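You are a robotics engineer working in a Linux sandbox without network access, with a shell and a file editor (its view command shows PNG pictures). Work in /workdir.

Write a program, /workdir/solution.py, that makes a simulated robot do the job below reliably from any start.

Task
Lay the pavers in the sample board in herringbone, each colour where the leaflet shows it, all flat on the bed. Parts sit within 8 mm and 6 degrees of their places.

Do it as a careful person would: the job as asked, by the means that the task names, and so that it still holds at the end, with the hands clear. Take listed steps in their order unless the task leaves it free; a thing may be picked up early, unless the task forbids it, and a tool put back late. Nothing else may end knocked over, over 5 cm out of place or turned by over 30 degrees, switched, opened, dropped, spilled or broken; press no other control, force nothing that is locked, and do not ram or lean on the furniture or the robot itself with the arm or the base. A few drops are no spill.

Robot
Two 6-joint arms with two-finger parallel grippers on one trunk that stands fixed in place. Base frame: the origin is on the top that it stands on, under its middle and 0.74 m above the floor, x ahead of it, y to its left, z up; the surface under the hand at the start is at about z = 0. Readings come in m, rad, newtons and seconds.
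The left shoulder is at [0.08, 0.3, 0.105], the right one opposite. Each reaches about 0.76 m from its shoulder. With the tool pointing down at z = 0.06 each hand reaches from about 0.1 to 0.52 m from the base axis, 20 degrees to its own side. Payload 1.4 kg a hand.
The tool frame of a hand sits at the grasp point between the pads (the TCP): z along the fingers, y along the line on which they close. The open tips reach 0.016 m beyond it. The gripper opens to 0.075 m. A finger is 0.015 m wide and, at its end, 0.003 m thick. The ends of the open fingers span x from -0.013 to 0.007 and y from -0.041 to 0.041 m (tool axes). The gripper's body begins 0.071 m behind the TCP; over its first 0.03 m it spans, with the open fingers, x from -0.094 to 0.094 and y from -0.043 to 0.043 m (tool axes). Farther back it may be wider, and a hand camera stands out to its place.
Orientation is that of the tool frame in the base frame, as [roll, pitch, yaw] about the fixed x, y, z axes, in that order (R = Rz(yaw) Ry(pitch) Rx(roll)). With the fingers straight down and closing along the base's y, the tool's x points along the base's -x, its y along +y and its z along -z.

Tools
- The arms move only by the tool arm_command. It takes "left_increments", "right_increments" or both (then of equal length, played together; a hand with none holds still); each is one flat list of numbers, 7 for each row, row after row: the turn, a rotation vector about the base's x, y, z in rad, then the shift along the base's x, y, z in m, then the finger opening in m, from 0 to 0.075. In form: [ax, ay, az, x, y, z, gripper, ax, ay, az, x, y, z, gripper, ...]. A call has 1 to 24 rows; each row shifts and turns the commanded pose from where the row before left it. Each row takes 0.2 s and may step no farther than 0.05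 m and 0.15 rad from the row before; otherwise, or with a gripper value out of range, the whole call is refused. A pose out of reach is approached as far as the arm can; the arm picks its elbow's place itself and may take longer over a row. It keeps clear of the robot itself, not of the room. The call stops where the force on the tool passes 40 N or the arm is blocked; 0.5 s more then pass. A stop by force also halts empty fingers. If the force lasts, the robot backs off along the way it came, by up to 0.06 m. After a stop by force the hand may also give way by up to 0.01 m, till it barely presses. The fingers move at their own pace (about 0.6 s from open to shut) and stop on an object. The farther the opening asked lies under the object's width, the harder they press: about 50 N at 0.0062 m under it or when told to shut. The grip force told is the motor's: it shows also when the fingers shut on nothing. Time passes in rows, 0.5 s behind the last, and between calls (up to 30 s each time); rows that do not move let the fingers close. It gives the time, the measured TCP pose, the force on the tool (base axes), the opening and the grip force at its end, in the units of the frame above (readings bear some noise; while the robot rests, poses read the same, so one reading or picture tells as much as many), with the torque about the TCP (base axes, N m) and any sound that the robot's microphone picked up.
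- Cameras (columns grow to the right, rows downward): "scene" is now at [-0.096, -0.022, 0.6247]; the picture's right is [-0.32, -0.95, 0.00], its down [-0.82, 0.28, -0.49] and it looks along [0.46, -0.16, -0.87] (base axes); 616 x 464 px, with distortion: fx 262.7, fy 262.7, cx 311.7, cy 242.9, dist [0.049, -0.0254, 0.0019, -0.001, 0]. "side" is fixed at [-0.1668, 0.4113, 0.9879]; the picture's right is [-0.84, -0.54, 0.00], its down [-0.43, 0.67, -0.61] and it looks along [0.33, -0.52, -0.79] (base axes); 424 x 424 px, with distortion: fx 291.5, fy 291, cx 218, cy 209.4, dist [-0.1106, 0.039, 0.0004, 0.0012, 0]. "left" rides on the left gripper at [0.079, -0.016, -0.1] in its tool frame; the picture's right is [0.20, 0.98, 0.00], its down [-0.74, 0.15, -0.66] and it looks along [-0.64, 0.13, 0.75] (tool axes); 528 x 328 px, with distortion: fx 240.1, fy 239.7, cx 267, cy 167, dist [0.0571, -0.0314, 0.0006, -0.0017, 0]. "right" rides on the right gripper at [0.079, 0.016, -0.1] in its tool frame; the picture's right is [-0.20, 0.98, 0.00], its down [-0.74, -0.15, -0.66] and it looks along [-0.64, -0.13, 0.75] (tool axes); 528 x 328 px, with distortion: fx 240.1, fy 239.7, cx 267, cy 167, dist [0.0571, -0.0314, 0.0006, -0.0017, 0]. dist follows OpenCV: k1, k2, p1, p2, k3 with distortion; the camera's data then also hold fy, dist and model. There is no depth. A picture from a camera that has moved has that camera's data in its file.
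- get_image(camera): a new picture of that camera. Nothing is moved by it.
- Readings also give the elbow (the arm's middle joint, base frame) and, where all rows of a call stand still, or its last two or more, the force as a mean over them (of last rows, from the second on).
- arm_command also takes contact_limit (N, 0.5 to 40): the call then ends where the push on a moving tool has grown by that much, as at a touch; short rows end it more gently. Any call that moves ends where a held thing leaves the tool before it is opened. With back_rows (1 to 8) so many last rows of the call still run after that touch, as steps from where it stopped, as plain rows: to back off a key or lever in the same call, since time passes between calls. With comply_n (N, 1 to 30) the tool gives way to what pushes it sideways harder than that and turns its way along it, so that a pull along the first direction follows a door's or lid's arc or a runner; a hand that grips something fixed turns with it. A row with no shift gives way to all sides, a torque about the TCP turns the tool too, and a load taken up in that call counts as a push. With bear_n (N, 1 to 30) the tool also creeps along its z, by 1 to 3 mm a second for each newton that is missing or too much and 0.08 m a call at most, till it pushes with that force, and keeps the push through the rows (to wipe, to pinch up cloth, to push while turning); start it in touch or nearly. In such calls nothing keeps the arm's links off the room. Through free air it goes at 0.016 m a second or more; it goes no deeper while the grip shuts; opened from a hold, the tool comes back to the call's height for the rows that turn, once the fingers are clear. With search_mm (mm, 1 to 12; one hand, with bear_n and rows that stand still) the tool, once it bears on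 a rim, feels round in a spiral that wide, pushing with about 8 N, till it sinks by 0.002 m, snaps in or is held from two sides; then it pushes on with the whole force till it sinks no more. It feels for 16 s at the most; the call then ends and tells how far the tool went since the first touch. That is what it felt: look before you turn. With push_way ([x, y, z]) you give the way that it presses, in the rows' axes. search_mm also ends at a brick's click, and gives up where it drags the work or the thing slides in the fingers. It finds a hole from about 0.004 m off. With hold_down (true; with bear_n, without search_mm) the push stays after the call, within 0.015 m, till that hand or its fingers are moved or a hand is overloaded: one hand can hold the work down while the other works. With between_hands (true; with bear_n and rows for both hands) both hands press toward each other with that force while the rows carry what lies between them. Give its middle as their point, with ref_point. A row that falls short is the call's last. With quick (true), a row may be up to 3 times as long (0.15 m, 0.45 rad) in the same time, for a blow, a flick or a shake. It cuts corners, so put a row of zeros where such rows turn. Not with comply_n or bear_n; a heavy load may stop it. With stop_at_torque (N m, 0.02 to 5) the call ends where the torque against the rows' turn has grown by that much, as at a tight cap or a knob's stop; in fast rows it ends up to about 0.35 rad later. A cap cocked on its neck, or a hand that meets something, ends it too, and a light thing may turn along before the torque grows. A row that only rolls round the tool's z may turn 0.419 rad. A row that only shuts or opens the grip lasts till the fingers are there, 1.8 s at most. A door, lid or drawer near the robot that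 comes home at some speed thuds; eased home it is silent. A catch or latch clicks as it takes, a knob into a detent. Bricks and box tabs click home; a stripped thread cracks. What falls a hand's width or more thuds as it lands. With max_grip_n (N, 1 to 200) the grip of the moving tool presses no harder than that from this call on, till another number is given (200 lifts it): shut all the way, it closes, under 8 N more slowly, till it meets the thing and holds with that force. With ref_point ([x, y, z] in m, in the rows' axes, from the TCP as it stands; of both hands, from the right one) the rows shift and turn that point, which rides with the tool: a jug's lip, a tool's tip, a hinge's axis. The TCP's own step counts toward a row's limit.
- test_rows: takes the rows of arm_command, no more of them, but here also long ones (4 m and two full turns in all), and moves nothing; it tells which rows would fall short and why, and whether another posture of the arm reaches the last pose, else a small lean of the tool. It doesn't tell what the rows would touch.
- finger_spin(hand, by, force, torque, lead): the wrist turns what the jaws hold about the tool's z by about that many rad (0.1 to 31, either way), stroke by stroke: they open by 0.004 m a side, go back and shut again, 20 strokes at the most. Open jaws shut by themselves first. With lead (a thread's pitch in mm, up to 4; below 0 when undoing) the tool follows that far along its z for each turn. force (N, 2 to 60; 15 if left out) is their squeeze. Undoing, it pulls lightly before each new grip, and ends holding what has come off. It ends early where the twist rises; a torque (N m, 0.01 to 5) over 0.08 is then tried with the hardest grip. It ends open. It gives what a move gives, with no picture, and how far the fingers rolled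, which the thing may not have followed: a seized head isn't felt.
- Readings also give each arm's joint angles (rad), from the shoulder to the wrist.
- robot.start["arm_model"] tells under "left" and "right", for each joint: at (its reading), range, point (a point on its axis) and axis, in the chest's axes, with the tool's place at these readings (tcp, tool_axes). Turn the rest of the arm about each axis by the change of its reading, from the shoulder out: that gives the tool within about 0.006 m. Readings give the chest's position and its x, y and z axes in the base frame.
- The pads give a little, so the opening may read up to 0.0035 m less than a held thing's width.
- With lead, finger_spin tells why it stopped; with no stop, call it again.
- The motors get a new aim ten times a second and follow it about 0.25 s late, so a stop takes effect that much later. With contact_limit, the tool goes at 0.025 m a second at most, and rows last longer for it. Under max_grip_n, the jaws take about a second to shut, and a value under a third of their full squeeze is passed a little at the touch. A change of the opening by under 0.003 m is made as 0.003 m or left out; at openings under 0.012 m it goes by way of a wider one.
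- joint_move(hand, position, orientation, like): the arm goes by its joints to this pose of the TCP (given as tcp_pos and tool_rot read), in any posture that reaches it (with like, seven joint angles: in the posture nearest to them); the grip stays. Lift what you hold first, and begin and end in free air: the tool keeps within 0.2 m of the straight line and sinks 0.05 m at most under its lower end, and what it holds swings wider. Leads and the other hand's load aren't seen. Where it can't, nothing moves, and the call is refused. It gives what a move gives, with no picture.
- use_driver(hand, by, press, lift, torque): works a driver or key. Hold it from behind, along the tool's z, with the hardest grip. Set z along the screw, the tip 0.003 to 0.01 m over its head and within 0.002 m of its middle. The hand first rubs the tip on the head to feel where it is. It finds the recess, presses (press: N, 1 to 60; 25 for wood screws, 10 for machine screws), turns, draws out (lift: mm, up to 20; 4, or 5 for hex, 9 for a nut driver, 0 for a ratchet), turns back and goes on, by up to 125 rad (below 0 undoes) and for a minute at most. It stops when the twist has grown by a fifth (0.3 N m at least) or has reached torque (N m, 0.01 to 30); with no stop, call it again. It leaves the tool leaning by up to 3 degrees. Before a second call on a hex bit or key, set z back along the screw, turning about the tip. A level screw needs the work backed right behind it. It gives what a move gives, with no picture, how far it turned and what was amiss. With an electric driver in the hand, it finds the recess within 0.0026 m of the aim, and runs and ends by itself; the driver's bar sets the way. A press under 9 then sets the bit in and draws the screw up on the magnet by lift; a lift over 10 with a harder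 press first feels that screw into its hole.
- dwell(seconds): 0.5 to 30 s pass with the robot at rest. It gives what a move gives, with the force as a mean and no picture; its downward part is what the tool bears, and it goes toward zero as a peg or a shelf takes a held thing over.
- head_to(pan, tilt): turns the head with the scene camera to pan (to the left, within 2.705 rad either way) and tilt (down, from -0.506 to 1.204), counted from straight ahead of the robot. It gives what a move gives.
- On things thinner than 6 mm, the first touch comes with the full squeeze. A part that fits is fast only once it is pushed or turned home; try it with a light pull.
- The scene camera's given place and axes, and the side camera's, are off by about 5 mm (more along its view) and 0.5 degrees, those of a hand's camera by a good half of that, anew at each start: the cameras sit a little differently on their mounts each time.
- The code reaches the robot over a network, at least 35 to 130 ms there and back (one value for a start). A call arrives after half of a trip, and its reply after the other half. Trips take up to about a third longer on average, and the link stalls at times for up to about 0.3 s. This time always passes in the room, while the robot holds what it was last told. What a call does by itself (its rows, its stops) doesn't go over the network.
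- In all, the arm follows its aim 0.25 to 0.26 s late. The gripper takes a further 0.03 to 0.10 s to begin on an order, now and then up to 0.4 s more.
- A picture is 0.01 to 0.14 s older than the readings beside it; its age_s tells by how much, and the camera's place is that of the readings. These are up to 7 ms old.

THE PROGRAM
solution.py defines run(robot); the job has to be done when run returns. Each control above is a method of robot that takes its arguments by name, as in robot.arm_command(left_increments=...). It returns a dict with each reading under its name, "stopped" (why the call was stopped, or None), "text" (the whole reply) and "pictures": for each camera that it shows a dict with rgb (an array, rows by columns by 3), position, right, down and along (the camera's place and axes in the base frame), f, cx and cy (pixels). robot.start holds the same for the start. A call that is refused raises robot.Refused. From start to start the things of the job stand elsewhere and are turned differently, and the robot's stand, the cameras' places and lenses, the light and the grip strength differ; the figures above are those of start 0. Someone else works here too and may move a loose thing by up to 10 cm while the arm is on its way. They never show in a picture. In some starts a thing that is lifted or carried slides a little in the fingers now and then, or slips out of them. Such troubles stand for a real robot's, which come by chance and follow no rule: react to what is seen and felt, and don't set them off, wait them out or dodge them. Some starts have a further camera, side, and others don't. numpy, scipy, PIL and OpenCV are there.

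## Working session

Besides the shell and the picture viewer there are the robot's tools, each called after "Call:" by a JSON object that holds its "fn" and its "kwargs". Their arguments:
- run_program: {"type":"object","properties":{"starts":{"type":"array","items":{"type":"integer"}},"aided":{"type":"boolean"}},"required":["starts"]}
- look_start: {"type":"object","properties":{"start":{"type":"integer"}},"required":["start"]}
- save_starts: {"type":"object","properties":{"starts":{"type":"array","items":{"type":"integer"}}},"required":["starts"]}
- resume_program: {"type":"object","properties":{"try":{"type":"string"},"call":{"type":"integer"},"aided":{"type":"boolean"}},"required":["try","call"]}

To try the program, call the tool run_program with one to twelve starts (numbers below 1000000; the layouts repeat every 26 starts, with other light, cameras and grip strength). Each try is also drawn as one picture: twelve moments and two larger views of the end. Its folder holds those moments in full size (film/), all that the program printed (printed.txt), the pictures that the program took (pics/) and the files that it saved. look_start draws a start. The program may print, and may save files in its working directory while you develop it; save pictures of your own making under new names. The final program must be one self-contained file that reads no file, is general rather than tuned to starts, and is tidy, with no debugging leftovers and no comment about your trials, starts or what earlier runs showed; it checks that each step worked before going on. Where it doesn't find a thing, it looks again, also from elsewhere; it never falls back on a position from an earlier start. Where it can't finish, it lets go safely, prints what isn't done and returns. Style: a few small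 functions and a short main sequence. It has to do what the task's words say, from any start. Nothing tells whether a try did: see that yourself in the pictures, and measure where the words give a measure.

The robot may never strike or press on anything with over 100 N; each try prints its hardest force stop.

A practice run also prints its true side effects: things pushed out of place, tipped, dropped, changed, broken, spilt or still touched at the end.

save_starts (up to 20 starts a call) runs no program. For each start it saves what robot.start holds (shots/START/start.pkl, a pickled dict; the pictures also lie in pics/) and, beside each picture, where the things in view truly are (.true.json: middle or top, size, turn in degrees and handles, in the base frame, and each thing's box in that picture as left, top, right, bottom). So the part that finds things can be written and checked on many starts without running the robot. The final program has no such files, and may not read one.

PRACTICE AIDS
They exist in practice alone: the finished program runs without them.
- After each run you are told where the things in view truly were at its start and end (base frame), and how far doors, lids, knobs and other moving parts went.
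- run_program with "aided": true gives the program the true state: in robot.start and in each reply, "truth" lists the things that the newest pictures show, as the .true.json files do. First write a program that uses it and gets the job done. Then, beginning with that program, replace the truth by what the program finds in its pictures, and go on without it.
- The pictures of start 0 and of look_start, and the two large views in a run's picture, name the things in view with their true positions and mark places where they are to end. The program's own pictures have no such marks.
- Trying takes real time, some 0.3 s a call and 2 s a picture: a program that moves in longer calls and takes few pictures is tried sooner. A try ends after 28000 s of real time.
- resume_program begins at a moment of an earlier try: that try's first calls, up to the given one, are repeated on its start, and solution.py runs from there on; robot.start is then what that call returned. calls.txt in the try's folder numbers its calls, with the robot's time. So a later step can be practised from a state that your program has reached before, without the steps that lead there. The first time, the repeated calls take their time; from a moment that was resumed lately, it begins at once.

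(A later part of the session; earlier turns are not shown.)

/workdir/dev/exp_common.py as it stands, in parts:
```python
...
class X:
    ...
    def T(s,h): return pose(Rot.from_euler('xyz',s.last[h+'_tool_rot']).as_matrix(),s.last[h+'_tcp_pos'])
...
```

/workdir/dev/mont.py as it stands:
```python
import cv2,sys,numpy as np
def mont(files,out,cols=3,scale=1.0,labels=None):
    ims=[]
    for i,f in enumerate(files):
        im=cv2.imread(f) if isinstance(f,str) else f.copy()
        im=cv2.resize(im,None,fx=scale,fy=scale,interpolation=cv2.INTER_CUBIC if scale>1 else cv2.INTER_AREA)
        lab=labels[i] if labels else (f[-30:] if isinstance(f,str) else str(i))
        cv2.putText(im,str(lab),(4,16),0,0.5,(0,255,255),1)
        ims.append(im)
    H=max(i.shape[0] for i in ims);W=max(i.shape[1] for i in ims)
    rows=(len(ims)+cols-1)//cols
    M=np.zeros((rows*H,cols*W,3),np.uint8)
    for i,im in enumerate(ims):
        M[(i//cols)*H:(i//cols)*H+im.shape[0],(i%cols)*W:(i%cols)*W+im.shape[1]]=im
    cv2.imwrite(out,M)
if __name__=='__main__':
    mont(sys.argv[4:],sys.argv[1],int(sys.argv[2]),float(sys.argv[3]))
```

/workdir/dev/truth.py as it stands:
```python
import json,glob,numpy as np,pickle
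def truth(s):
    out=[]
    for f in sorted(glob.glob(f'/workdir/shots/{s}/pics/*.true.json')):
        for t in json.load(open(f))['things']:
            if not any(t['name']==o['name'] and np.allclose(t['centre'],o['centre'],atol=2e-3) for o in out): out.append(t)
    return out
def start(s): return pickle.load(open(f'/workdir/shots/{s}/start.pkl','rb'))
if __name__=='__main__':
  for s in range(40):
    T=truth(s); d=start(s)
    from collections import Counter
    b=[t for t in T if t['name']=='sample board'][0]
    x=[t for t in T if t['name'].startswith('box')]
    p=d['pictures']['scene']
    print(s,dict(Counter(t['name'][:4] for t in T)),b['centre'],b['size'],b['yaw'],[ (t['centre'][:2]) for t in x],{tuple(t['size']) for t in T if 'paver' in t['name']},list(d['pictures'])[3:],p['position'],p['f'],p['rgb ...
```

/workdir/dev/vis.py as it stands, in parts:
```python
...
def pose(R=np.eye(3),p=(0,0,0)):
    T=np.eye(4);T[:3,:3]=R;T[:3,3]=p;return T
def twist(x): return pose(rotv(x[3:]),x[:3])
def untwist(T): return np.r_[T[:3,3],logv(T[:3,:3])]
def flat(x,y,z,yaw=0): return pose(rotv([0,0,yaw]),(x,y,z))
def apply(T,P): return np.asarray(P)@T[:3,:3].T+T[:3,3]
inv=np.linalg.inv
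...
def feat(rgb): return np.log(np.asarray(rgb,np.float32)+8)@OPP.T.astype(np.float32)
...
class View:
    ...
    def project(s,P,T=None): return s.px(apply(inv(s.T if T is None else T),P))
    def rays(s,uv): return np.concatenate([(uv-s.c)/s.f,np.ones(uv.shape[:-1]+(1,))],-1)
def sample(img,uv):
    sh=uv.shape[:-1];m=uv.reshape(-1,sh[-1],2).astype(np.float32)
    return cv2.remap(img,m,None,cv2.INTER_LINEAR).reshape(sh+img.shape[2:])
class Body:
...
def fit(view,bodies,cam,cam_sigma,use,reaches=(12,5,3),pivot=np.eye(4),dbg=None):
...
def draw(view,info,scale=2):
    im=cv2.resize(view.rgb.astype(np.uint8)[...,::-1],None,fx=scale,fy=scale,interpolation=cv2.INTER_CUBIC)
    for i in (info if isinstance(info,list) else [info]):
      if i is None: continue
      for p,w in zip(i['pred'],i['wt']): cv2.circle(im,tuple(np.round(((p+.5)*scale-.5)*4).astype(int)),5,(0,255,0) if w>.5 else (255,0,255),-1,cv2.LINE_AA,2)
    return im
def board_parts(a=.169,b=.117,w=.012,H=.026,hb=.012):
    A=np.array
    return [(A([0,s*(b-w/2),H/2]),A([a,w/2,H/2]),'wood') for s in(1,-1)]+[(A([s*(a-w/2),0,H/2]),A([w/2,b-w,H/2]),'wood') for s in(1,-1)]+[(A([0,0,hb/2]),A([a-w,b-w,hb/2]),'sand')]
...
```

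View /tmp/a.png

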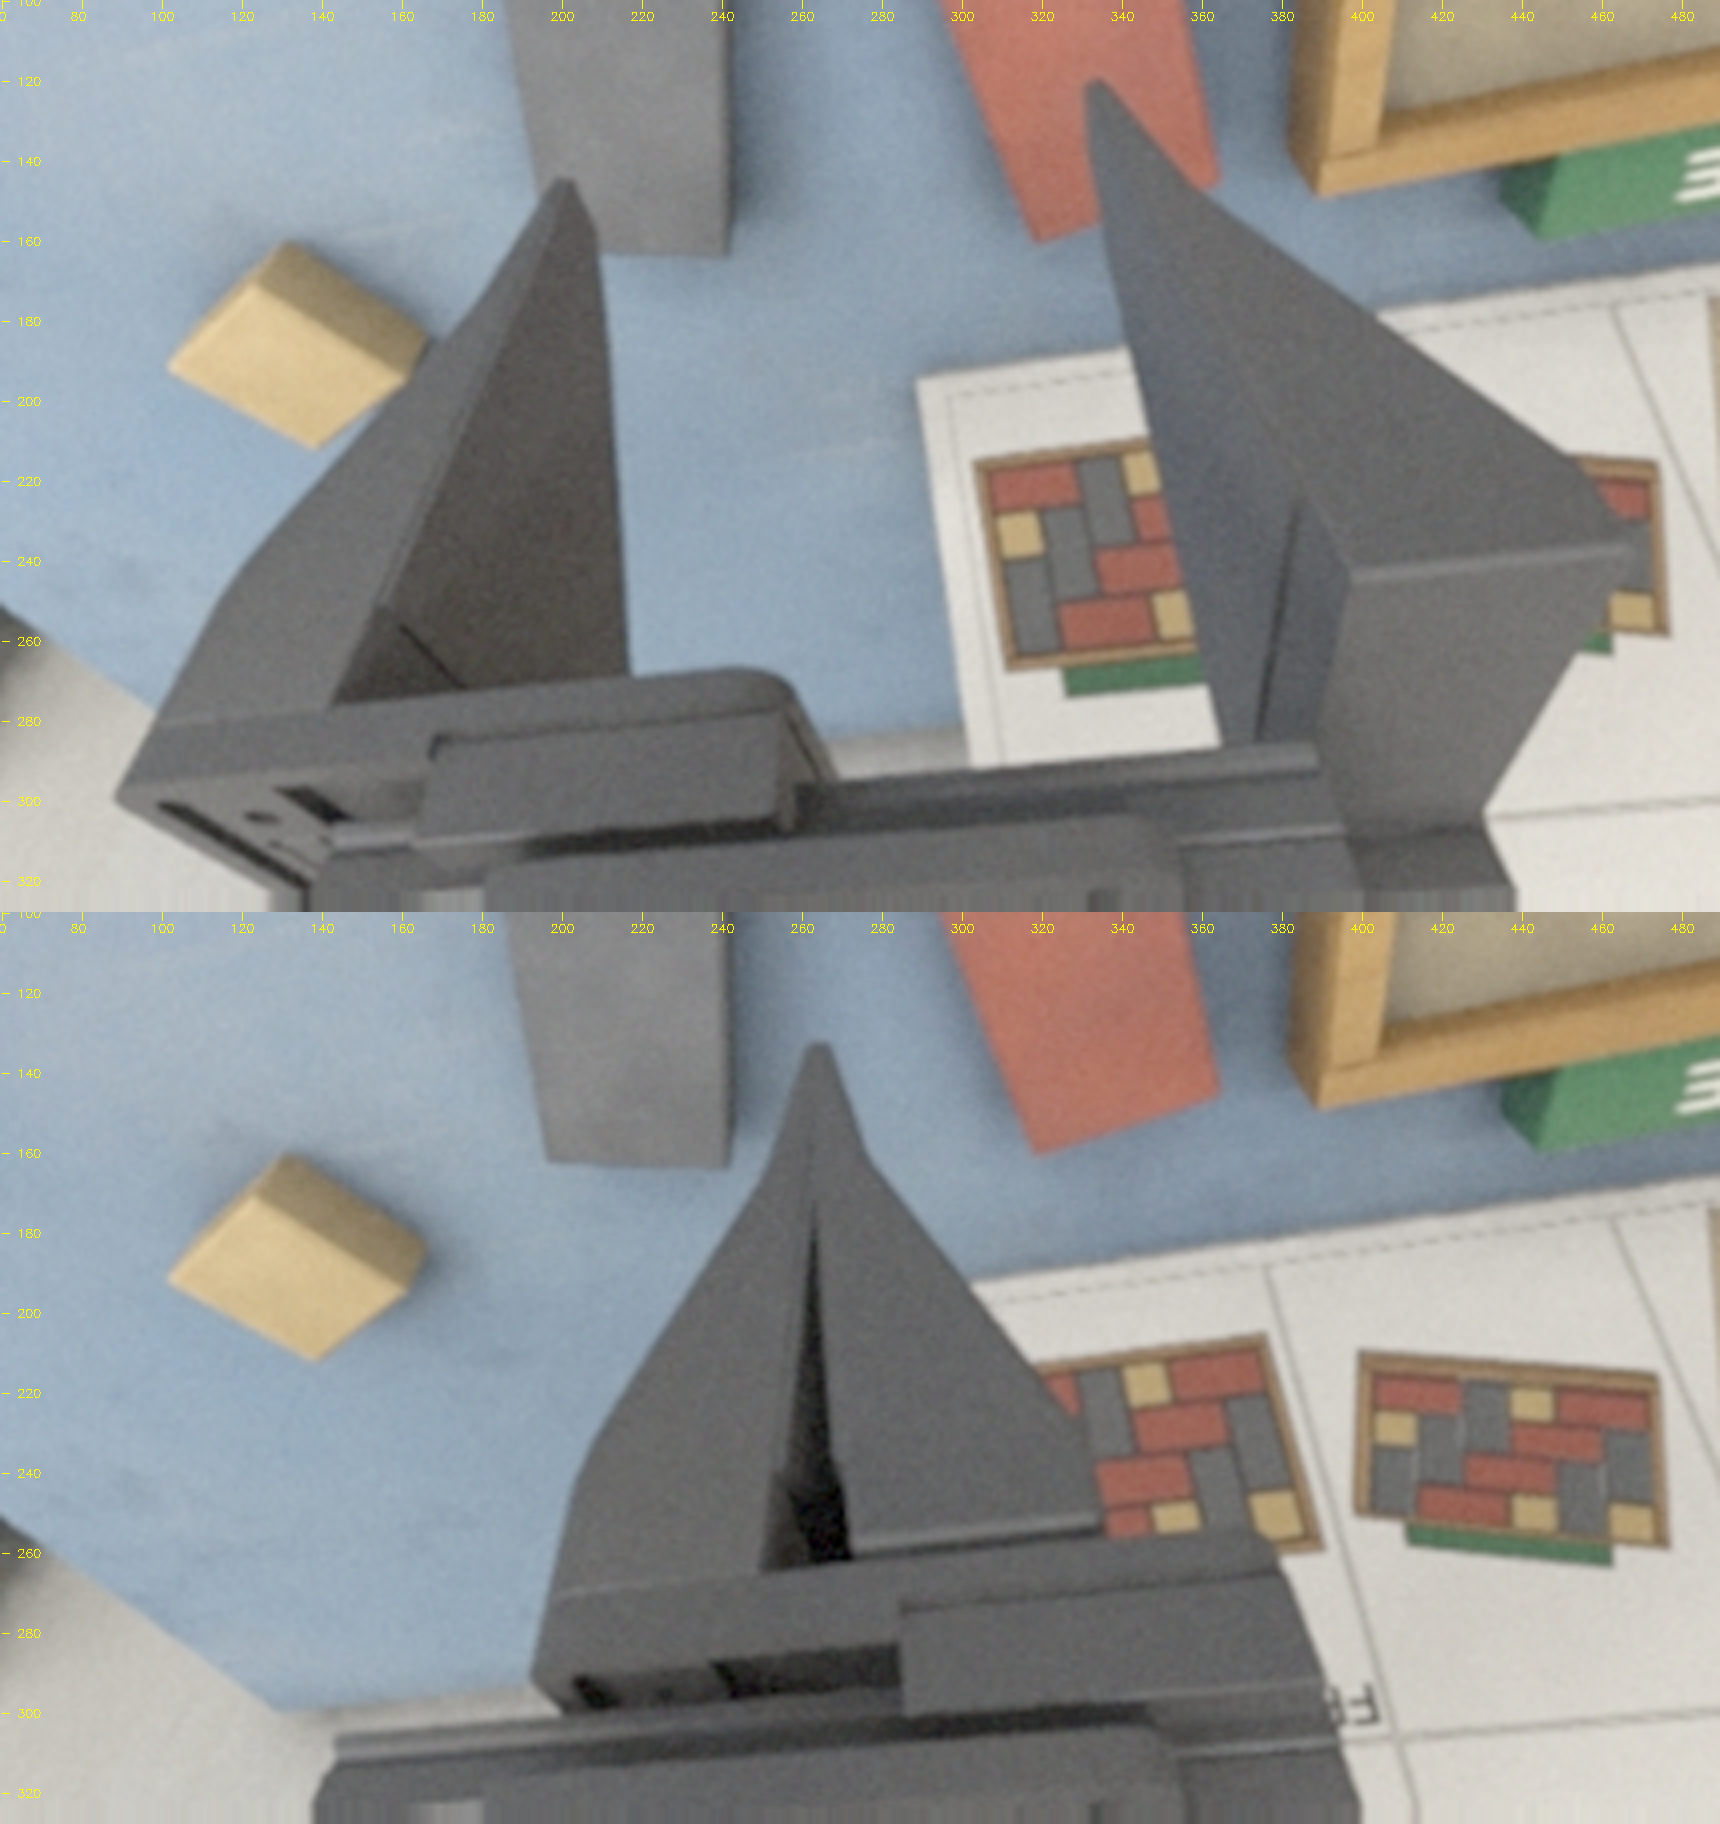

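```bash
cd /workdir; cat > dev/t6.py <<'E'
import sys,pickle;sys.path.insert(0,'dev')
from vis import *;from mont import mont;from truth import *
from scipy.optimize import least_squares
np.set_printoptions(precision=1,suppress=True,linewidth=160)
def TT(o,h): return pose(Rot.from_euler('xyz',o[h+'_tool_rot']).as_matrix(),o[h+'_tcp_pos'])
M={h:[] for h in('left','right')}
for s in range(40):
    d=start(s)
    for h in M: M[h].append(untwist(inv(TT(d,h))@View(d['pictures'][h]).T))
for h in M: print(h,np.mean(M[h],0)*1e3,np.std(M[h],0)*1e3)
d=start(19);v=View(d['pictures']['right']);mount=inv(TT(d,'right'))@v.T
def tri(obs):
    def f(p): return np.concatenate([v.project(np.array([p[0],s*(p[1]+g/2),p[2]]),mount)-uv for s,g,uv in obs])
    r=least_squares(f,[0,0,0]);return r.x*1e3,r.fun
print('tip',tri([(-1,.075,(200,144.5)),(1,.075,(334,120)),(-1,0,(262.3,132.8)),(1,0,(265.3,132.4))]))
print('tipback',tri([(-1,.075,(208.5,159)),(1,.075,(332,135))]))
print('kink',tri([(-1,.075,(178,177)),(1,.075,(355,145)),(-1,0,(250,167)),(1,0,(276,160.5))]))
print('knee',tri([(-1,.075,(117,245)),(1,.075,(456,216)),(-1,0,(206,233)),(1,0,(329,227))]))
print('corner',tri([(1,.075,(469,237)),(1,0,(335,252))]))
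print('corner in',tri([(1,.075,(397,244)),(1,0,(272,258))]))
print('bottom',tri([(-1,.075,(89,299)),(-1,0,(192,291))]))
print('slide',tri([(-1,.075,(250,267)),(-1,0,(372,253))]))
def onplane(uv,y):
    r=mount[:3,:3]@v.rays(np.array(uv,float));return (mount[:3,3]+r*(y-mount[1,3])/r[1])*1e3
print(onplane((217,269),-.0375-.001),onplane((365,286),.0375-.001),onplane((208.5,159),-.0385),onplane((332,135),.0365))
E
python3 dev/t6.py
```

```text
left [  78.9  -16.3 -101.  -599.8 -488.  1303.5] [0.6 0.6 0.2 1.  1.3 1. ]
right [  78.7   16.3  -99.7 -515.2 -632.8 1689.8] [0.3 0.3 0.2 1.2 1.4 1.1]
tip (array([ 8.2,  0.5, 12.2]), array([-0.2, -0.5,  1.1,  0.1,  1.7, -0.1,  0.4, -0. ]))
tipback (array([-0.6, -1.6, 10.3]), array([-0.3, -1.7,  0.3,  1.6]))
kink (array([  8.6,   5.5, -13.8]), array([ 0.7, -1. ,  4.2,  2.3,  2.9, -2.8, -0.1,  0.1]))
knee (array([  6.2,  23.4, -50.1]), array([-3.6,  5.3, -8.2, -5.7, -2.5,  6.5,  2. , -2.7]))
corner (array([  8.4,  22.4, -61.5]), array([ 0. ,  0.5, -0.1, -0.5]))
corner in (array([  8.7,   2.9, -61.5]), array([ 0. ,  0.4, -0. , -0.5]))
bottom (array([  4.9,  24.1, -67.7]), array([ 0.1,  0.7, -0.1, -0.6]))
slide (array([  7.4, -33. , -62.9]), array([-0.1, -0.8,  0.1,  0.8]))
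[-44.7 -38.5 -35.6] [-39.9  36.5 -53.2] [ -5.5 -38.5  15.3] [-2.5 36.5 14.4]
```

```bash
cd /workdir; cat > dev/t7.py <<'E'
import sys,pickle;sys.path.insert(0,'dev')
from vis import *;from mont import mont;from truth import *
np.set_printoptions(precision=1,suppress=True,linewidth=160)
def TT(o,h): return pose(Rot.from_euler('xyz',o[h+'_tool_rot']).as_matrix(),o[h+'_tcp_pos'])
OUT=np.array([(8.3,5.3,-14),(8.2,1.8,12.2),(8.2,-.6,12.2),(-3.5,-.8,14.5),(-14,-.8,0)])*1e-3
def tips(v,mount,g):
    grey=v.rgb.mean(2);J=[];r=[];Q=[];dr=[]
    grid=np.stack(np.meshgrid(*[np.arange(-12,12.1,.5)]*2),-1).reshape(-1,1,2)
    for s in(-1,1):
        P=(OUT+[0,g/2,0])*[1,s,1];uv=v.project(P,mount);pts=[];ns=[]
        for a,b in zip(uv,uv[1:]):
            L=np.linalg.norm(b-a);n=max(int(L/1.5),2);pts.append(a+(np.arange(n)[:,None]+.5)/n*(b-a));ns.append(np.tile((b-a)[::-1]*[-s,s]/L,(n,1)))
        pts=np.concatenate(pts);ns=np.concatenate(ns)
        c=np.tanh((sample(grey,pts+ns+grid)-sample(grey,pts-ns+grid))/25).mean(1)
        k=c.argmax();w=np.maximum(c-.9*c[k],0);sh=w@grid[:,0]/w.sum()
        Q.append(c[k]);r+=list(sh);J.append((v.project(P[1]+np.eye(3)*1e-3,mount)-uv[1]).T*1e3);dr.append(pts+sh)
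    J=np.vstack(J);x=np.linalg.lstsq(J,r,rcond=None)[0]
    return x,np.linalg.norm(J@x-r),min(Q),np.vstack(dr)
A={'left':[],'right':[]};ims=[]
for s in range(40):
    d=start(s)
    for h in A:
        v=View(d['pictures'][h]);x,res,q,pts=tips(v,inv(TT(d,h))@v.T,.075);A[h].append(np.r_[x*1e3,res,q*10])
        if s<6: ims.append(draw(v,dict(pred=pts[::2],wt=np.ones(len(pts))),4)[400:760,650:1500])
for h in A:
    a=np.array(A[h]);ok=(a[:,4]>3.5)&(a[:,3]<2);print(h,ok.sum(),a[ok].mean(0),a[ok].std(0),np.median(a[ok],0));print(a[~ok])
mont(ims,'/tmp/a.png',2,.8)
L=pickle.load(open('runs/005_start19/log.pkl','rb'));d=start(19);v=View(d['pictures']['right']);mount=inv(TT(d,'right'))@v.T
for n,k,o in L:
    if n=='arm_command': last=o
    if n=='get_image' and 'right' in o['pictures'] and last['right_opening']>.07:
        x,res,q,pts=tips(View(o['pictures']['right']),mount,last['right_opening']);print(x*1e3,'%.1f %.2f'%(res,q))
E
python3 dev/t7.py
```

```text
left 38 [ 0.4 -0.5 -0.5  0.4  7.1] [1.8 1.5 2.7 0.3 1.5] [ 0.4 -0.7 -0.5  0.4  7.5]
[[-2.5  3.5  1.6  0.   3. ]
 [-2.8  0.   2.1  0.3  2.3]]
right 33 [ 0.5 -0.  -0.   0.6  7. ] [2.6 1.3 2.3 0.5 1.5] [ 0.9 -0.   0.6  0.6  7.3]
[[ 1.8  1.9  1.9  0.3  2.5]
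 [ 1.2  1.6 -2.8  5.8  4.5]
 [-3.4 -0.3  5.9  6.6  4.3]
 [ 2.1  0.7  3.4  0.3  3.1]
 [-3.7  0.4  3.2  0.1  3.4]
 [ 2.7  4.9  0.2  2.3  4.4]
 [-1.6 -5.1 -1.7  2.1  6.8]]
[ 0.  -0.6  0.8] 0.8 0.63
[ 0.1 -0.6  0.7] 0.8 0.62
[ 0.2 -0.5  0.8] 1.0 0.26
[-0.5 -0.9  1.4] 0.3 0.13
[ 0.  -0.5  0.7] 0.7 0.93
[ 0.1 -0.6  0.7] 0.9 0.73
[ 0.1 -0.6  0.8] 1.1 0.56
[ 0.1 -0.5  0.7] 0.7 0.90
[ 0.1 -0.6  0.7] 0.9 0.89
[ 0.1 -0.5  0.8] 0.8 0.75
[ 0.2 -0.6  0.4] 1.2 0.68
```

View /tmp/a.png

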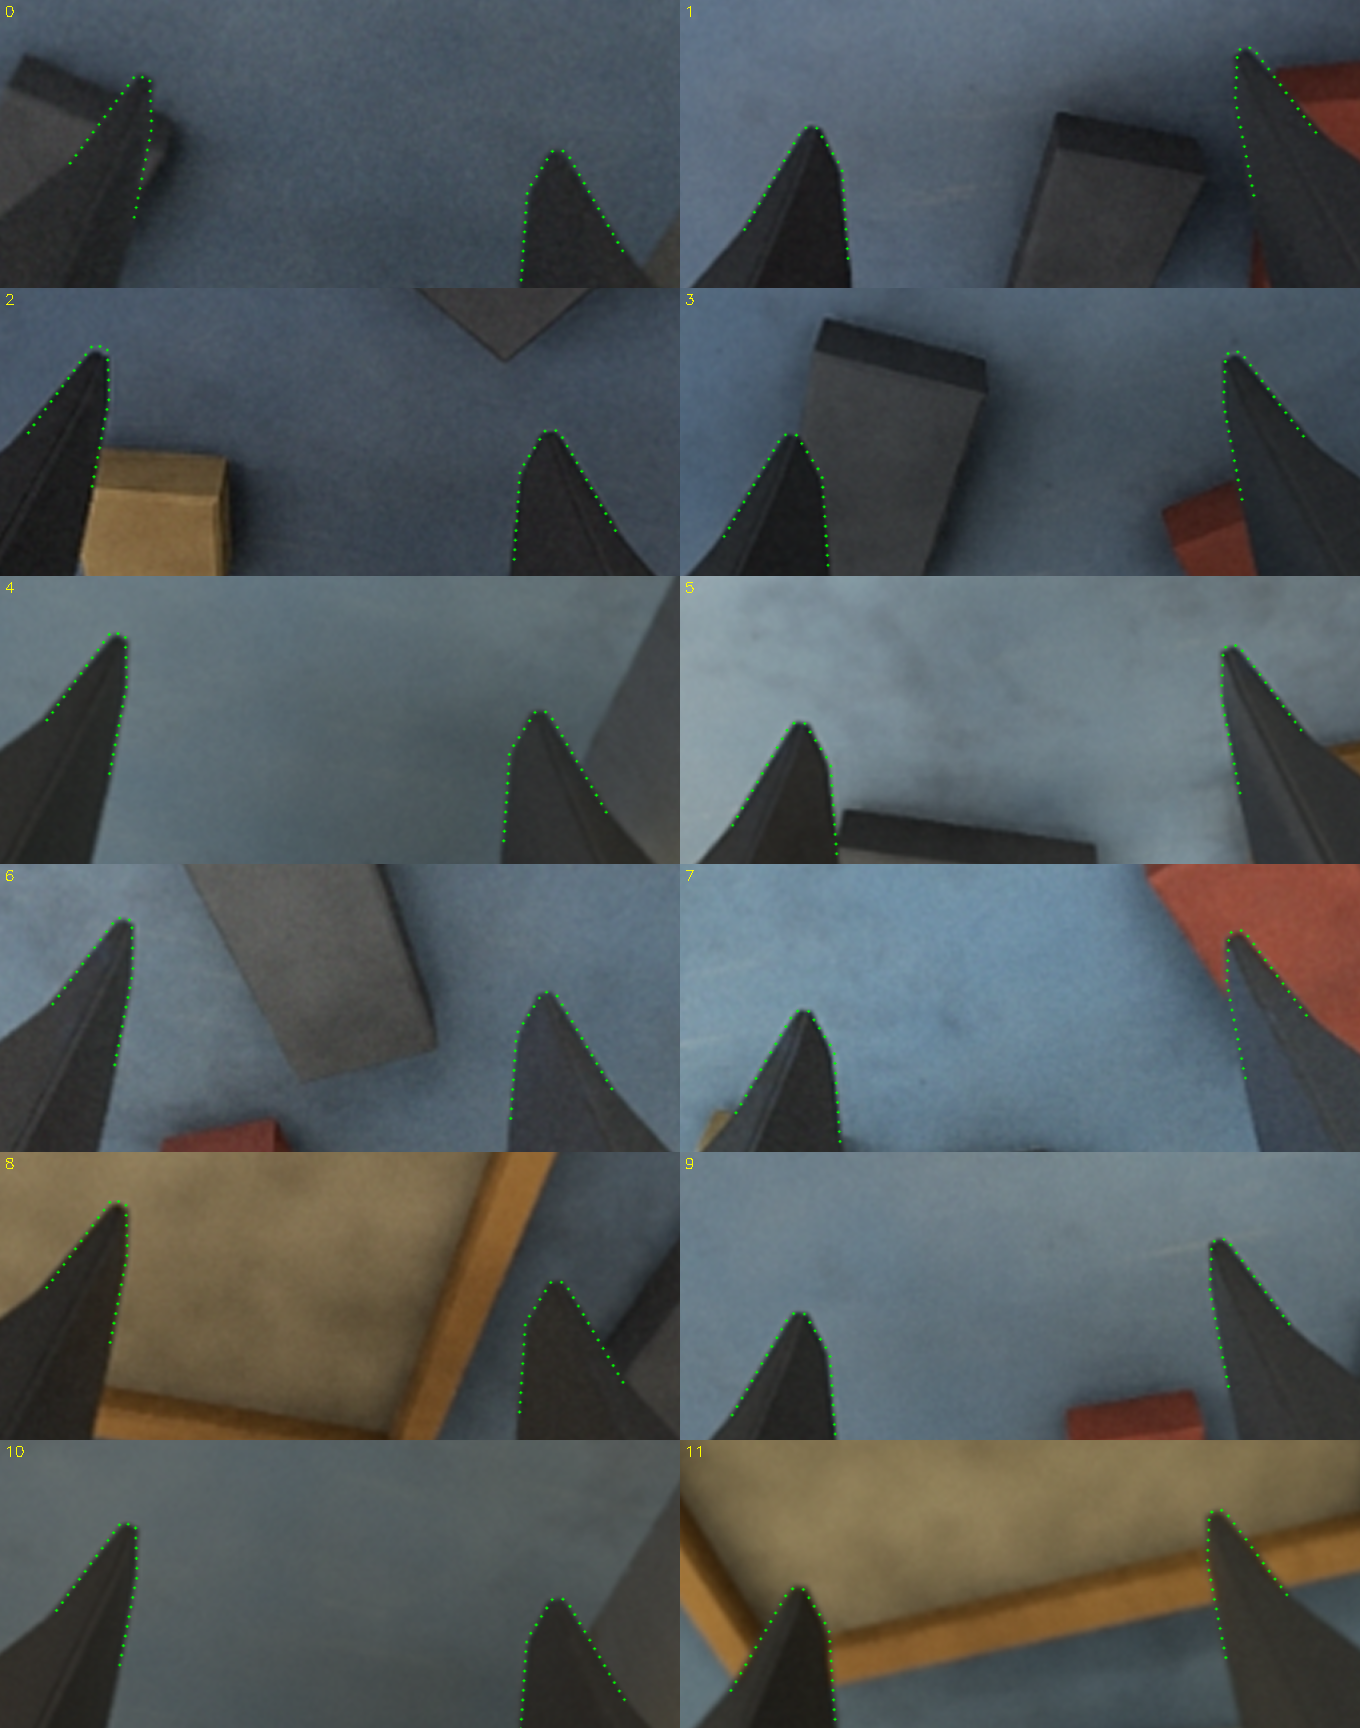

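```bash
cd /workdir; cat > dev/t8.py <<'E'
import sys,pickle;sys.path.insert(0,'dev')
from vis import *;from mont import mont;from truth import *
np.set_printoptions(precision=2,suppress=True,linewidth=200,formatter={'float':lambda v:'%5.2f'%v})
allp=[]
for s in range(40):
    d=start(s);T=truth(s);v=View(d['pictures']['scene']);F=feat(cv2.GaussianBlur(v.rgb,(0,0),.8))
    b=T[0];B=flat(*b['centre'][:2],0,np.radians(b['yaw']))@flat(0,-.0165,0)
    cam,info=fit(v,[Body(B,board_parts())],v.T,np.array([.005]*3+[.01]*3),[0],(8,5,3))
    def med(P): return np.median(sample(F,v.project(P,cam)[None])[0],0)
    g=np.stack(np.meshgrid(np.linspace(0,.55,15),b['centre'][1]+np.linspace(-.5,.5,25),[0]),-1).reshape(-1,3)
    f=sample(F,v.project(g,cam)[None])[0];f=f[f[:,2]<np.percentile(f[:,2],40)];tab=np.median(f,0)
    t=np.linspace(-1,1,21)[:,None]
    sand=med(apply(B,t*[.12,.07,0]+[0,0,.012]));wood=med(apply(B,np.vstack([t*[.16,0,0]+[0,s_*.111,.026] for s_ in(1,-1)])));green=med(apply(B,t*[.1,0,0]+[0,.147,.02]))
    ps={'red':[],'dark':[],'buff':[]}
    for p in T:
        if 'paver' in p['name']:
            c=med(np.array([[*p['centre'][:2],.025]]))
            ps['buff' if 'half' in p['name'] else 'red' if c[1]>.5 else 'dark'].append(c)
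    if s%2==0 or s==7: print(s,'tab',tab,*[x for k,c in dict(sand=sand,wood=wood,green=green,**{k:np.median(a,0) for k,a in ps.items()}).items() for x in(k[:2],c-tab)])
E
python3 dev/t8.py; python3 dev/mont.py /tmp/a.png 4 .85 shots/{2,5,7,11,13,18,22,23,27,29,31,36}/pics/000_left.png shots/{2,5,7,11,13,18,22,23}/pics/000_right.png
```

```text
0 tab [ 4.66 -0.22 -0.31] sa [ 0.02  0.41  0.79] wo [-0.03  0.66  1.24] gr [ 0.07  0.00  0.45] re [-0.26  1.18  1.12] da [-0.35  0.23  0.31] bu [ 0.17  0.51  1.08]
2 tab [ 4.80 -0.26 -0.30] sa [ 0.08  0.40  0.79] wo [-0.08  0.66  1.26] gr [ 0.05  0.01  0.44] re [-0.30  1.19  1.11] da [-0.32  0.23  0.31] bu [ 0.15  0.50  1.08]
4 tab [ 4.76 -0.12 -0.13] sa [-0.06  0.41  0.80] wo [-0.20  0.66  1.21] gr [-0.60 -0.48  0.46] re [-0.40  1.19  1.12] da [-0.42  0.24  0.32] bu [ 0.11  0.50  1.08]
6 tab [ 4.65 -0.22 -0.23] sa [ 0.13  0.41  0.79] wo [ 0.03  0.66  1.27] gr [ 0.02 -0.03  0.42] re [-0.34  1.21  1.11] da [-0.27  0.25  0.31] bu [ 0.07  0.30  0.48]
7 tab [ 4.73 -0.51 -0.54] sa [ 0.08  0.41  0.78] wo [-0.05  0.68  1.21] gr [-0.41 -0.46  0.44] re [-0.39  1.18  1.12] da [-0.24  0.23  0.32] bu [ 0.18  0.54  1.09]
8 tab [ 4.71 -0.30 -0.31] sa [-0.02  0.41  0.79] wo [-0.15  0.68  1.30] gr [-0.20 -0.01  0.48] re [-0.30  1.19  1.11] da [-0.31  0.24  0.31] bu [ 0.13  0.50  1.08]
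10 tab [ 4.65 -0.27 -0.33] sa [ 0.04  0.41  0.80] wo [-0.10  0.66  1.28] gr [ 0.07  0.05  0.44] re [-0.28  1.19  1.13] da [-0.39  0.24  0.32] bu [ 0.06  0.53  1.10]
12 tab [ 4.64 -0.14 -0.19] sa [ 0.04  0.42  0.79] wo [-0.11  0.66  1.29] gr [ 0.03  0.05  0.46] re [-0.38  1.18  1.11] da [-0.31  0.24  0.31] bu [ 0.07  0.53  1.10]
14 tab [ 4.64 -0.23 -0.32] sa [ 0.01  0.41  0.78] wo [-0.13  0.67  1.31] gr [-0.03  0.03  0.45] re [-0.42  1.19  1.10] da [-0.33  0.23  0.31] bu [ 0.18  0.49  1.06]
16 tab [ 4.64 -0.27 -0.31] sa [ 0.08  0.42  0.79] wo [-0.05  0.68  1.31] gr [ 0.06  0.03  0.44] re [-0.28  1.19  1.12] da [-0.28  0.26  0.32] bu [ 0.12  0.52  1.11]
18 tab [ 4.62 -0.18 -0.22] sa [ 0.06  0.41  0.78] wo [-0.07  0.65  1.25] gr [ 0.03  0.02  0.42] re [-0.27  1.19  1.10] da [-0.31  0.23  0.32] bu [ 0.27  0.49  1.07]
20 tab [ 4.84 -0.22 -0.32] sa [ 0.05  0.40  0.79] wo [-0.10  0.64  1.26] gr [ 0.05  0.02  0.44] re [-0.35  1.21  1.12] da [-0.31  0.24  0.31] bu [ 0.17  0.46  0.86]
22 tab [ 4.65 -0.23 -0.27] sa [ 0.01  0.41  0.79] wo [-0.15  0.63  1.25] gr [ 0.01  0.05  0.42] re [-0.36  1.20  1.12] da [-0.37  0.23  0.32] bu [ 0.18  0.50  1.08]
24 tab [ 4.73 -0.21 -0.23] sa [ 0.03  0.40  0.79] wo [-0.03  0.64  1.22] gr [ 0.14  0.24  0.34] re [-0.25  1.19  1.10] da [-0.29  0.23  0.31] bu [ 0.19  0.50  1.08]
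26 tab [ 4.63 -0.20 -0.26] sa [ 0.02  0.41  0.79] wo [-0.09  0.65  1.24] gr [ 0.08  0.03  0.43] re [-0.27  1.20  1.11] da [-0.38  0.23  0.32] bu [ 0.15  0.51  1.08]
28 tab [ 4.61 -0.23 -0.28] sa [ 0.03  0.40  0.79] wo [-0.13  0.64  1.23] gr [ 0.07  0.07  0.42] re [-0.32  1.19  1.12] da [-0.34  0.24  0.32] bu [ 0.17  0.51  1.09]
30 tab [ 4.88 -0.27 -0.37] sa [-0.02  0.41  0.79] wo [-0.15  0.66  1.20] gr [-0.55 -0.51  0.44] re [-0.36  1.20  1.09] da [-0.39  0.24  0.32] bu [ 0.11  0.50  1.07]
32 tab [ 4.60 -0.24 -0.23] sa [ 0.13  0.41  0.80] wo [ 0.03  0.68  1.32] gr [-0.02 -0.08  0.46] re [-0.32  1.20  1.13] da [-0.30  0.23  0.32] bu [-0.25  0.26  0.38]
34 tab [ 4.90 -0.19 -0.29] sa [-0.00  0.39  0.78] wo [-0.17  0.65  1.27] gr [-0.14  0.03  0.47] re [-0.31  1.18  1.10] da [-0.37  0.24  0.31] bu [ 0.13  0.49  1.03]
36 tab [ 4.72 -0.26 -0.32] sa [ 0.05  0.41  0.80] wo [-0.07  0.65  1.26] gr [ 0.04  0.00  0.43] re [-0.28  1.20  1.13] da [-0.35  0.24  0.32] bu [ 0.10  0.52  1.10]
38 tab [ 4.68 -0.20 -0.19] sa [ 0.06  0.41  0.81] wo [-0.08  0.66  1.33] gr [ 0.03  0.00  0.46] re [-0.38  1.20  1.14] da [-0.24  0.24  0.31] bu [ 0.04  0.51  1.11]
```

View /tmp/a.png

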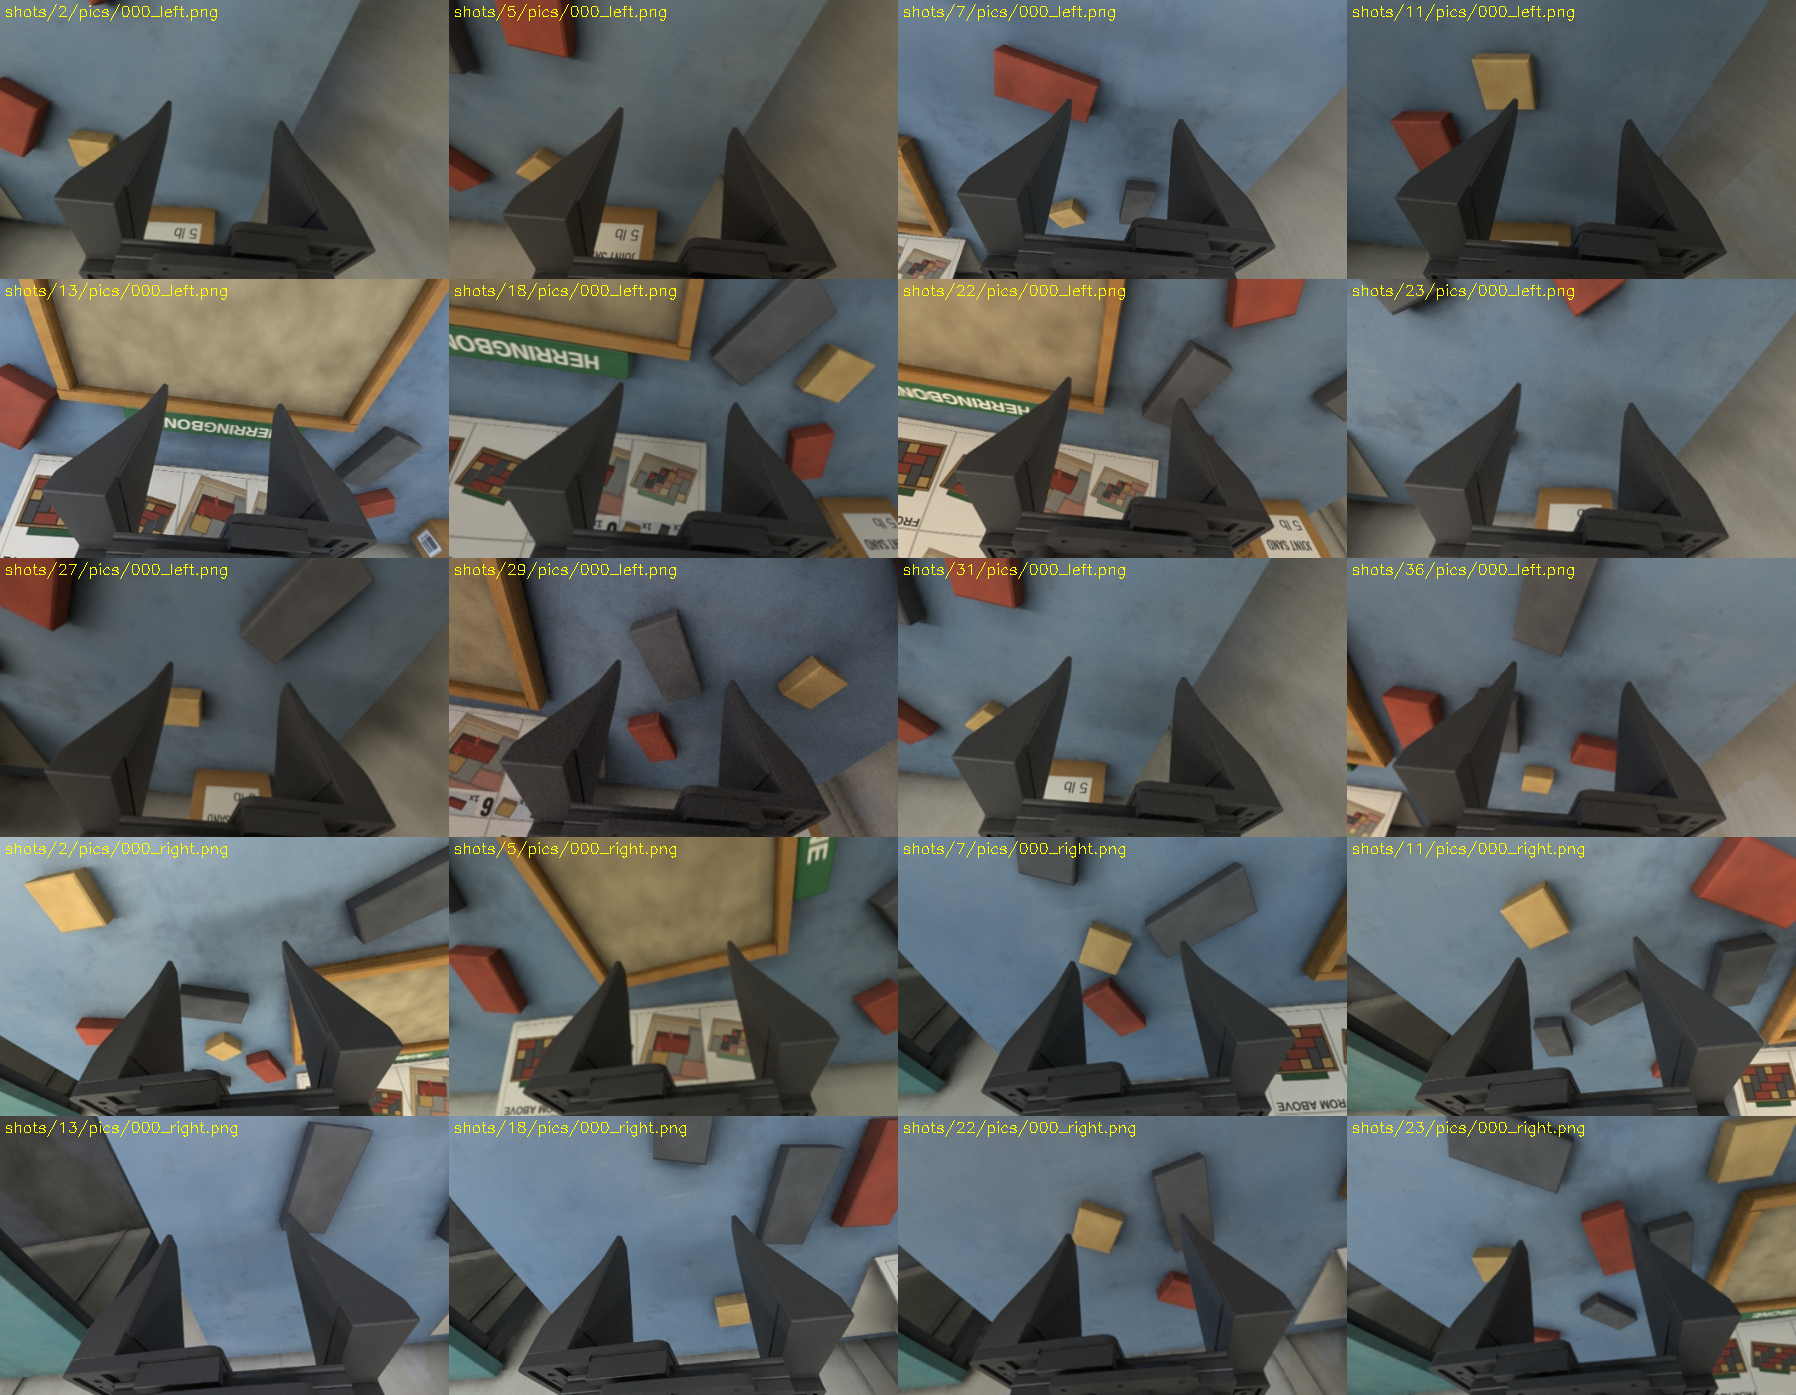

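```bash
cd /workdir; cat >> dev/truth.py <<'E'
def true_bodies(s):
    import vis
    T=truth(s);out=[];k=0
    for t in T:
        if t['name']=='sample board': out.append(vis.Body(vis.flat(*t['centre'][:2],0,np.radians(t['yaw']))@vis.flat(0,-.0165,0),vis.board_parts()))
    d=start(s)
    for t in T:
        if 'paver' in t['name']:
            col='buff'
            if 'clay' in t['name']:
                col='dark'
                for ss in (s%26,s%26+26):
                  if ss<40:
                    for p in start(ss)['pictures'].values():
                        v=vis.View(p);M=vis.flat(*t['centre'],np.radians(t['yaw']))
                        uv=v.project(vis.apply(M,[[a,0,.01] for a in(-.03,0,.03)]))
                        if p['rgb'].shape[0]>400 and (vis.feat(vis.sample(v.rgb,uv[None])[0])[:,1]>.6).any(): col='red'
            out.append(vis.Body(vis.flat(*t['centre'][:2],.0125,np.radians(t['yaw'])),[(np.zeros(3),np.array(t['size'])/2,col)]))
    return out
E
cat > dev/t9.py <<'E'
import sys,pickle;sys.path.insert(0,'dev')
from vis import *;from mont import mont;from truth import *
np.set_printoptions(precision=1,suppress=True,linewidth=200,formatter={'float':lambda v:'%5.1f'%v})
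def TT(o,h): return pose(Rot.from_euler('xyz',o[h+'_tool_rot']).as_matrix(),o[h+'_tcp_pos'])
rng=np.random.default_rng(0);ims=[]
for s in range(0,26):
    d=start(s);bs=true_bodies(s);line=[]
    for h in('left','right'):
        v=View(d['pictures'][h]);tool=TT(d,h);piv=inv(v.T)@tool
        for sg in(1,-1):
            P=np.array([(8,2,14),(-4,-2,16),(-45,-2,-50),(9,26,-52),(9,26,-90),(9,0,-90)])*1e-3
            cv2.fillConvexPoly(v.ok,cv2.convexHull(v.project((P+[0,.0375,0])*[1,sg,1],inv(piv)).astype(np.int32)),0)
        v.ok[262:,100:430]=0
        best=None
        for r in range(14):
            c0=v.T@piv@twist(rng.normal(size=6)*([.004]*3+[.03]*3)*(r>0))@inv(piv)
            cam,info=fit(v,bs,c0,np.array([.005]*3+[.04]*3),range(len(bs)),(14,8,4),piv)
            if info and(best is None or info['wt'].sum()>best[1]['wt'].sum()): best=cam,info
        if best:
            e=untwist(inv(tool)@best[0]@piv);line+=[h[0],e[:3]*1e3,np.degrees(e[3:]),'%3d %.2f'%(len(best[1]['wt']),best[1]['wt'].mean())]
    print('%2d'%s,*line)
E
time python3 dev/t9.py
```

```text
 0 l [ -3.6  -1.4   3.0] [  0.7   3.0  -0.6]  59 0.63 r [  4.0  -6.8  -0.9] [  1.9  -0.8  -3.0] 174 0.80
 1 l [ -3.5  -0.1   3.4] [  1.2  -2.0   0.2] 119 0.81 r [ -7.3  12.2   2.6] [ -3.5   1.8  -0.9] 187 0.71
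 2 l [  2.6   0.5  -3.9] [  0.8  -0.1   1.1]  53 0.77 r [  1.1   0.7   0.6] [  0.4  -1.3   1.6] 259 0.75
 3 l [  1.5  -2.0  -3.0] [ -1.5  -4.1  -1.3] 294 0.79 r [  0.2  -0.2  -1.9] [  1.3   0.4   0.8] 217 0.73
 4 l [ -0.4  -0.3  -1.7] [  1.0  -0.5  -1.1] 298 0.78 r [  3.3   4.2  -5.3] [  0.8   1.2   0.9] 101 0.81
 5 l [  2.9  -3.3  -5.3] [ -0.9  -0.4  -2.5]  67 0.83 r [  1.7   3.8  -6.1] [  0.6  -0.0  -2.7] 287 0.73
 6 l [  0.3   0.4  -1.0] [  0.1  -0.0  -3.1] 206 0.73 r [ -1.4   1.5  -6.5] [ -0.1  -1.9  -1.9] 247 0.75
 7 l [  2.7  -1.6  -8.4] [ -0.7   2.7   1.0] 152 0.83 r [  3.0   0.4  -7.6] [  1.8   1.8  -3.1] 233 0.78
 8 l [ -0.4  -4.2  -2.9] [ -3.7   0.4   2.2]  76 0.79 r [ -2.0   1.5   0.3] [  2.8   3.4   0.3] 254 0.80
 9 l [ -1.7   1.6  -0.7] [ -1.3  -2.3  -0.6] 115 0.85 r [  3.5   5.2  -1.5] [ -0.6  -5.4   0.2] 267 0.77
10 l [ -4.3  -5.8   9.3] [  0.9   1.0  -1.0] 184 0.75 r [ -4.4   1.7  -0.4] [  0.9  -2.5  -2.2] 100 0.75
11 l [ -1.1   0.3  -8.1] [ -1.9   5.3  -4.6]  84 0.84 r [  4.9 -11.3   0.2] [  2.3  -2.6   2.6] 270 0.76
12 l [ -0.6   2.4   8.2] [  1.8  -3.0  -2.6] 186 0.73 r [ -0.9   1.9   0.3] [  1.5  -2.8  -2.5] 170 0.74
13 l [  2.0   2.1  -0.7] [ -1.5   3.5   2.7] 308 0.82 r [ -4.3   0.3  -6.4] [  1.4   0.8  -1.5]  74 0.88
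14 l [  3.7   0.3  -4.7] [ -0.1  -1.7   2.1] 253 0.75 r [ -2.3   3.9  -3.4] [ -0.6   0.6   1.6] 231 0.70
15 l [ -0.9  -0.1   0.4] [ -1.2   2.0   3.5] 311 0.75 r [  0.2   1.6  -2.3] [ -1.4  -1.0   2.1] 268 0.78
16 l [ -0.1  -2.3  -0.7] [  0.1   0.4  -1.5] 189 0.73 r [  2.7  -1.0  -6.9] [ -1.0  -0.2  -3.0] 175 0.81
17 l [ -6.5  -4.6  -2.0] [  2.6  -1.2  -4.1] 200 0.79 r [  1.9   2.8  -1.6] [  1.2   3.4   0.1] 263 0.75
18 l [  2.6  -1.8  -2.9] [ -0.3   0.3   1.2] 266 0.74 r [ -1.3  -0.6  -5.8] [  0.0   3.6  -0.8] 143 0.77
19 l [  2.3   0.4  -4.1] [  1.0  -0.9  -3.1] 132 0.82 r [  1.5   2.4  -1.9] [  0.2   0.2   1.1] 257 0.78
20 l [ -1.1  -8.4   0.3] [  1.3   0.7  -2.1] 256 0.79 r [ -2.4   0.9  -1.0] [ -1.7   0.5  -4.0]  91 0.84
21 l [  6.3  -1.3  -4.1] [  0.9  -0.6   0.1] 226 0.75 r [ -1.3   3.7  -3.2] [ -0.4   2.5   1.1]  91 0.77
22 l [  0.1   1.6  -6.1] [  0.1  -3.1   1.2] 224 0.80 r [ -1.1   4.7  -7.6] [  0.4  -0.3   3.4] 144 0.77
23 l [ -1.5   0.9  -0.1] [  0.0   1.5   0.5]  39 0.75 r [  8.6  -9.7  -4.8] [  0.8  -3.5   4.7] 277 0.74
24 l [ -1.2  -5.4 -10.7] [  2.0   3.0   0.9]  35 0.87 r [ -5.6   2.1   0.9] [  0.3   2.3   0.4] 279 0.80
25 l [ -1.4   2.2  -6.3] [ -0.1  -0.6   0.2] 104 0.84 r [ -7.5  -4.3   2.8] [  1.1   1.6  -0.4] 259 0.75
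real	0m25.458s
user	0m27.835s
sys	0m1.790s
```

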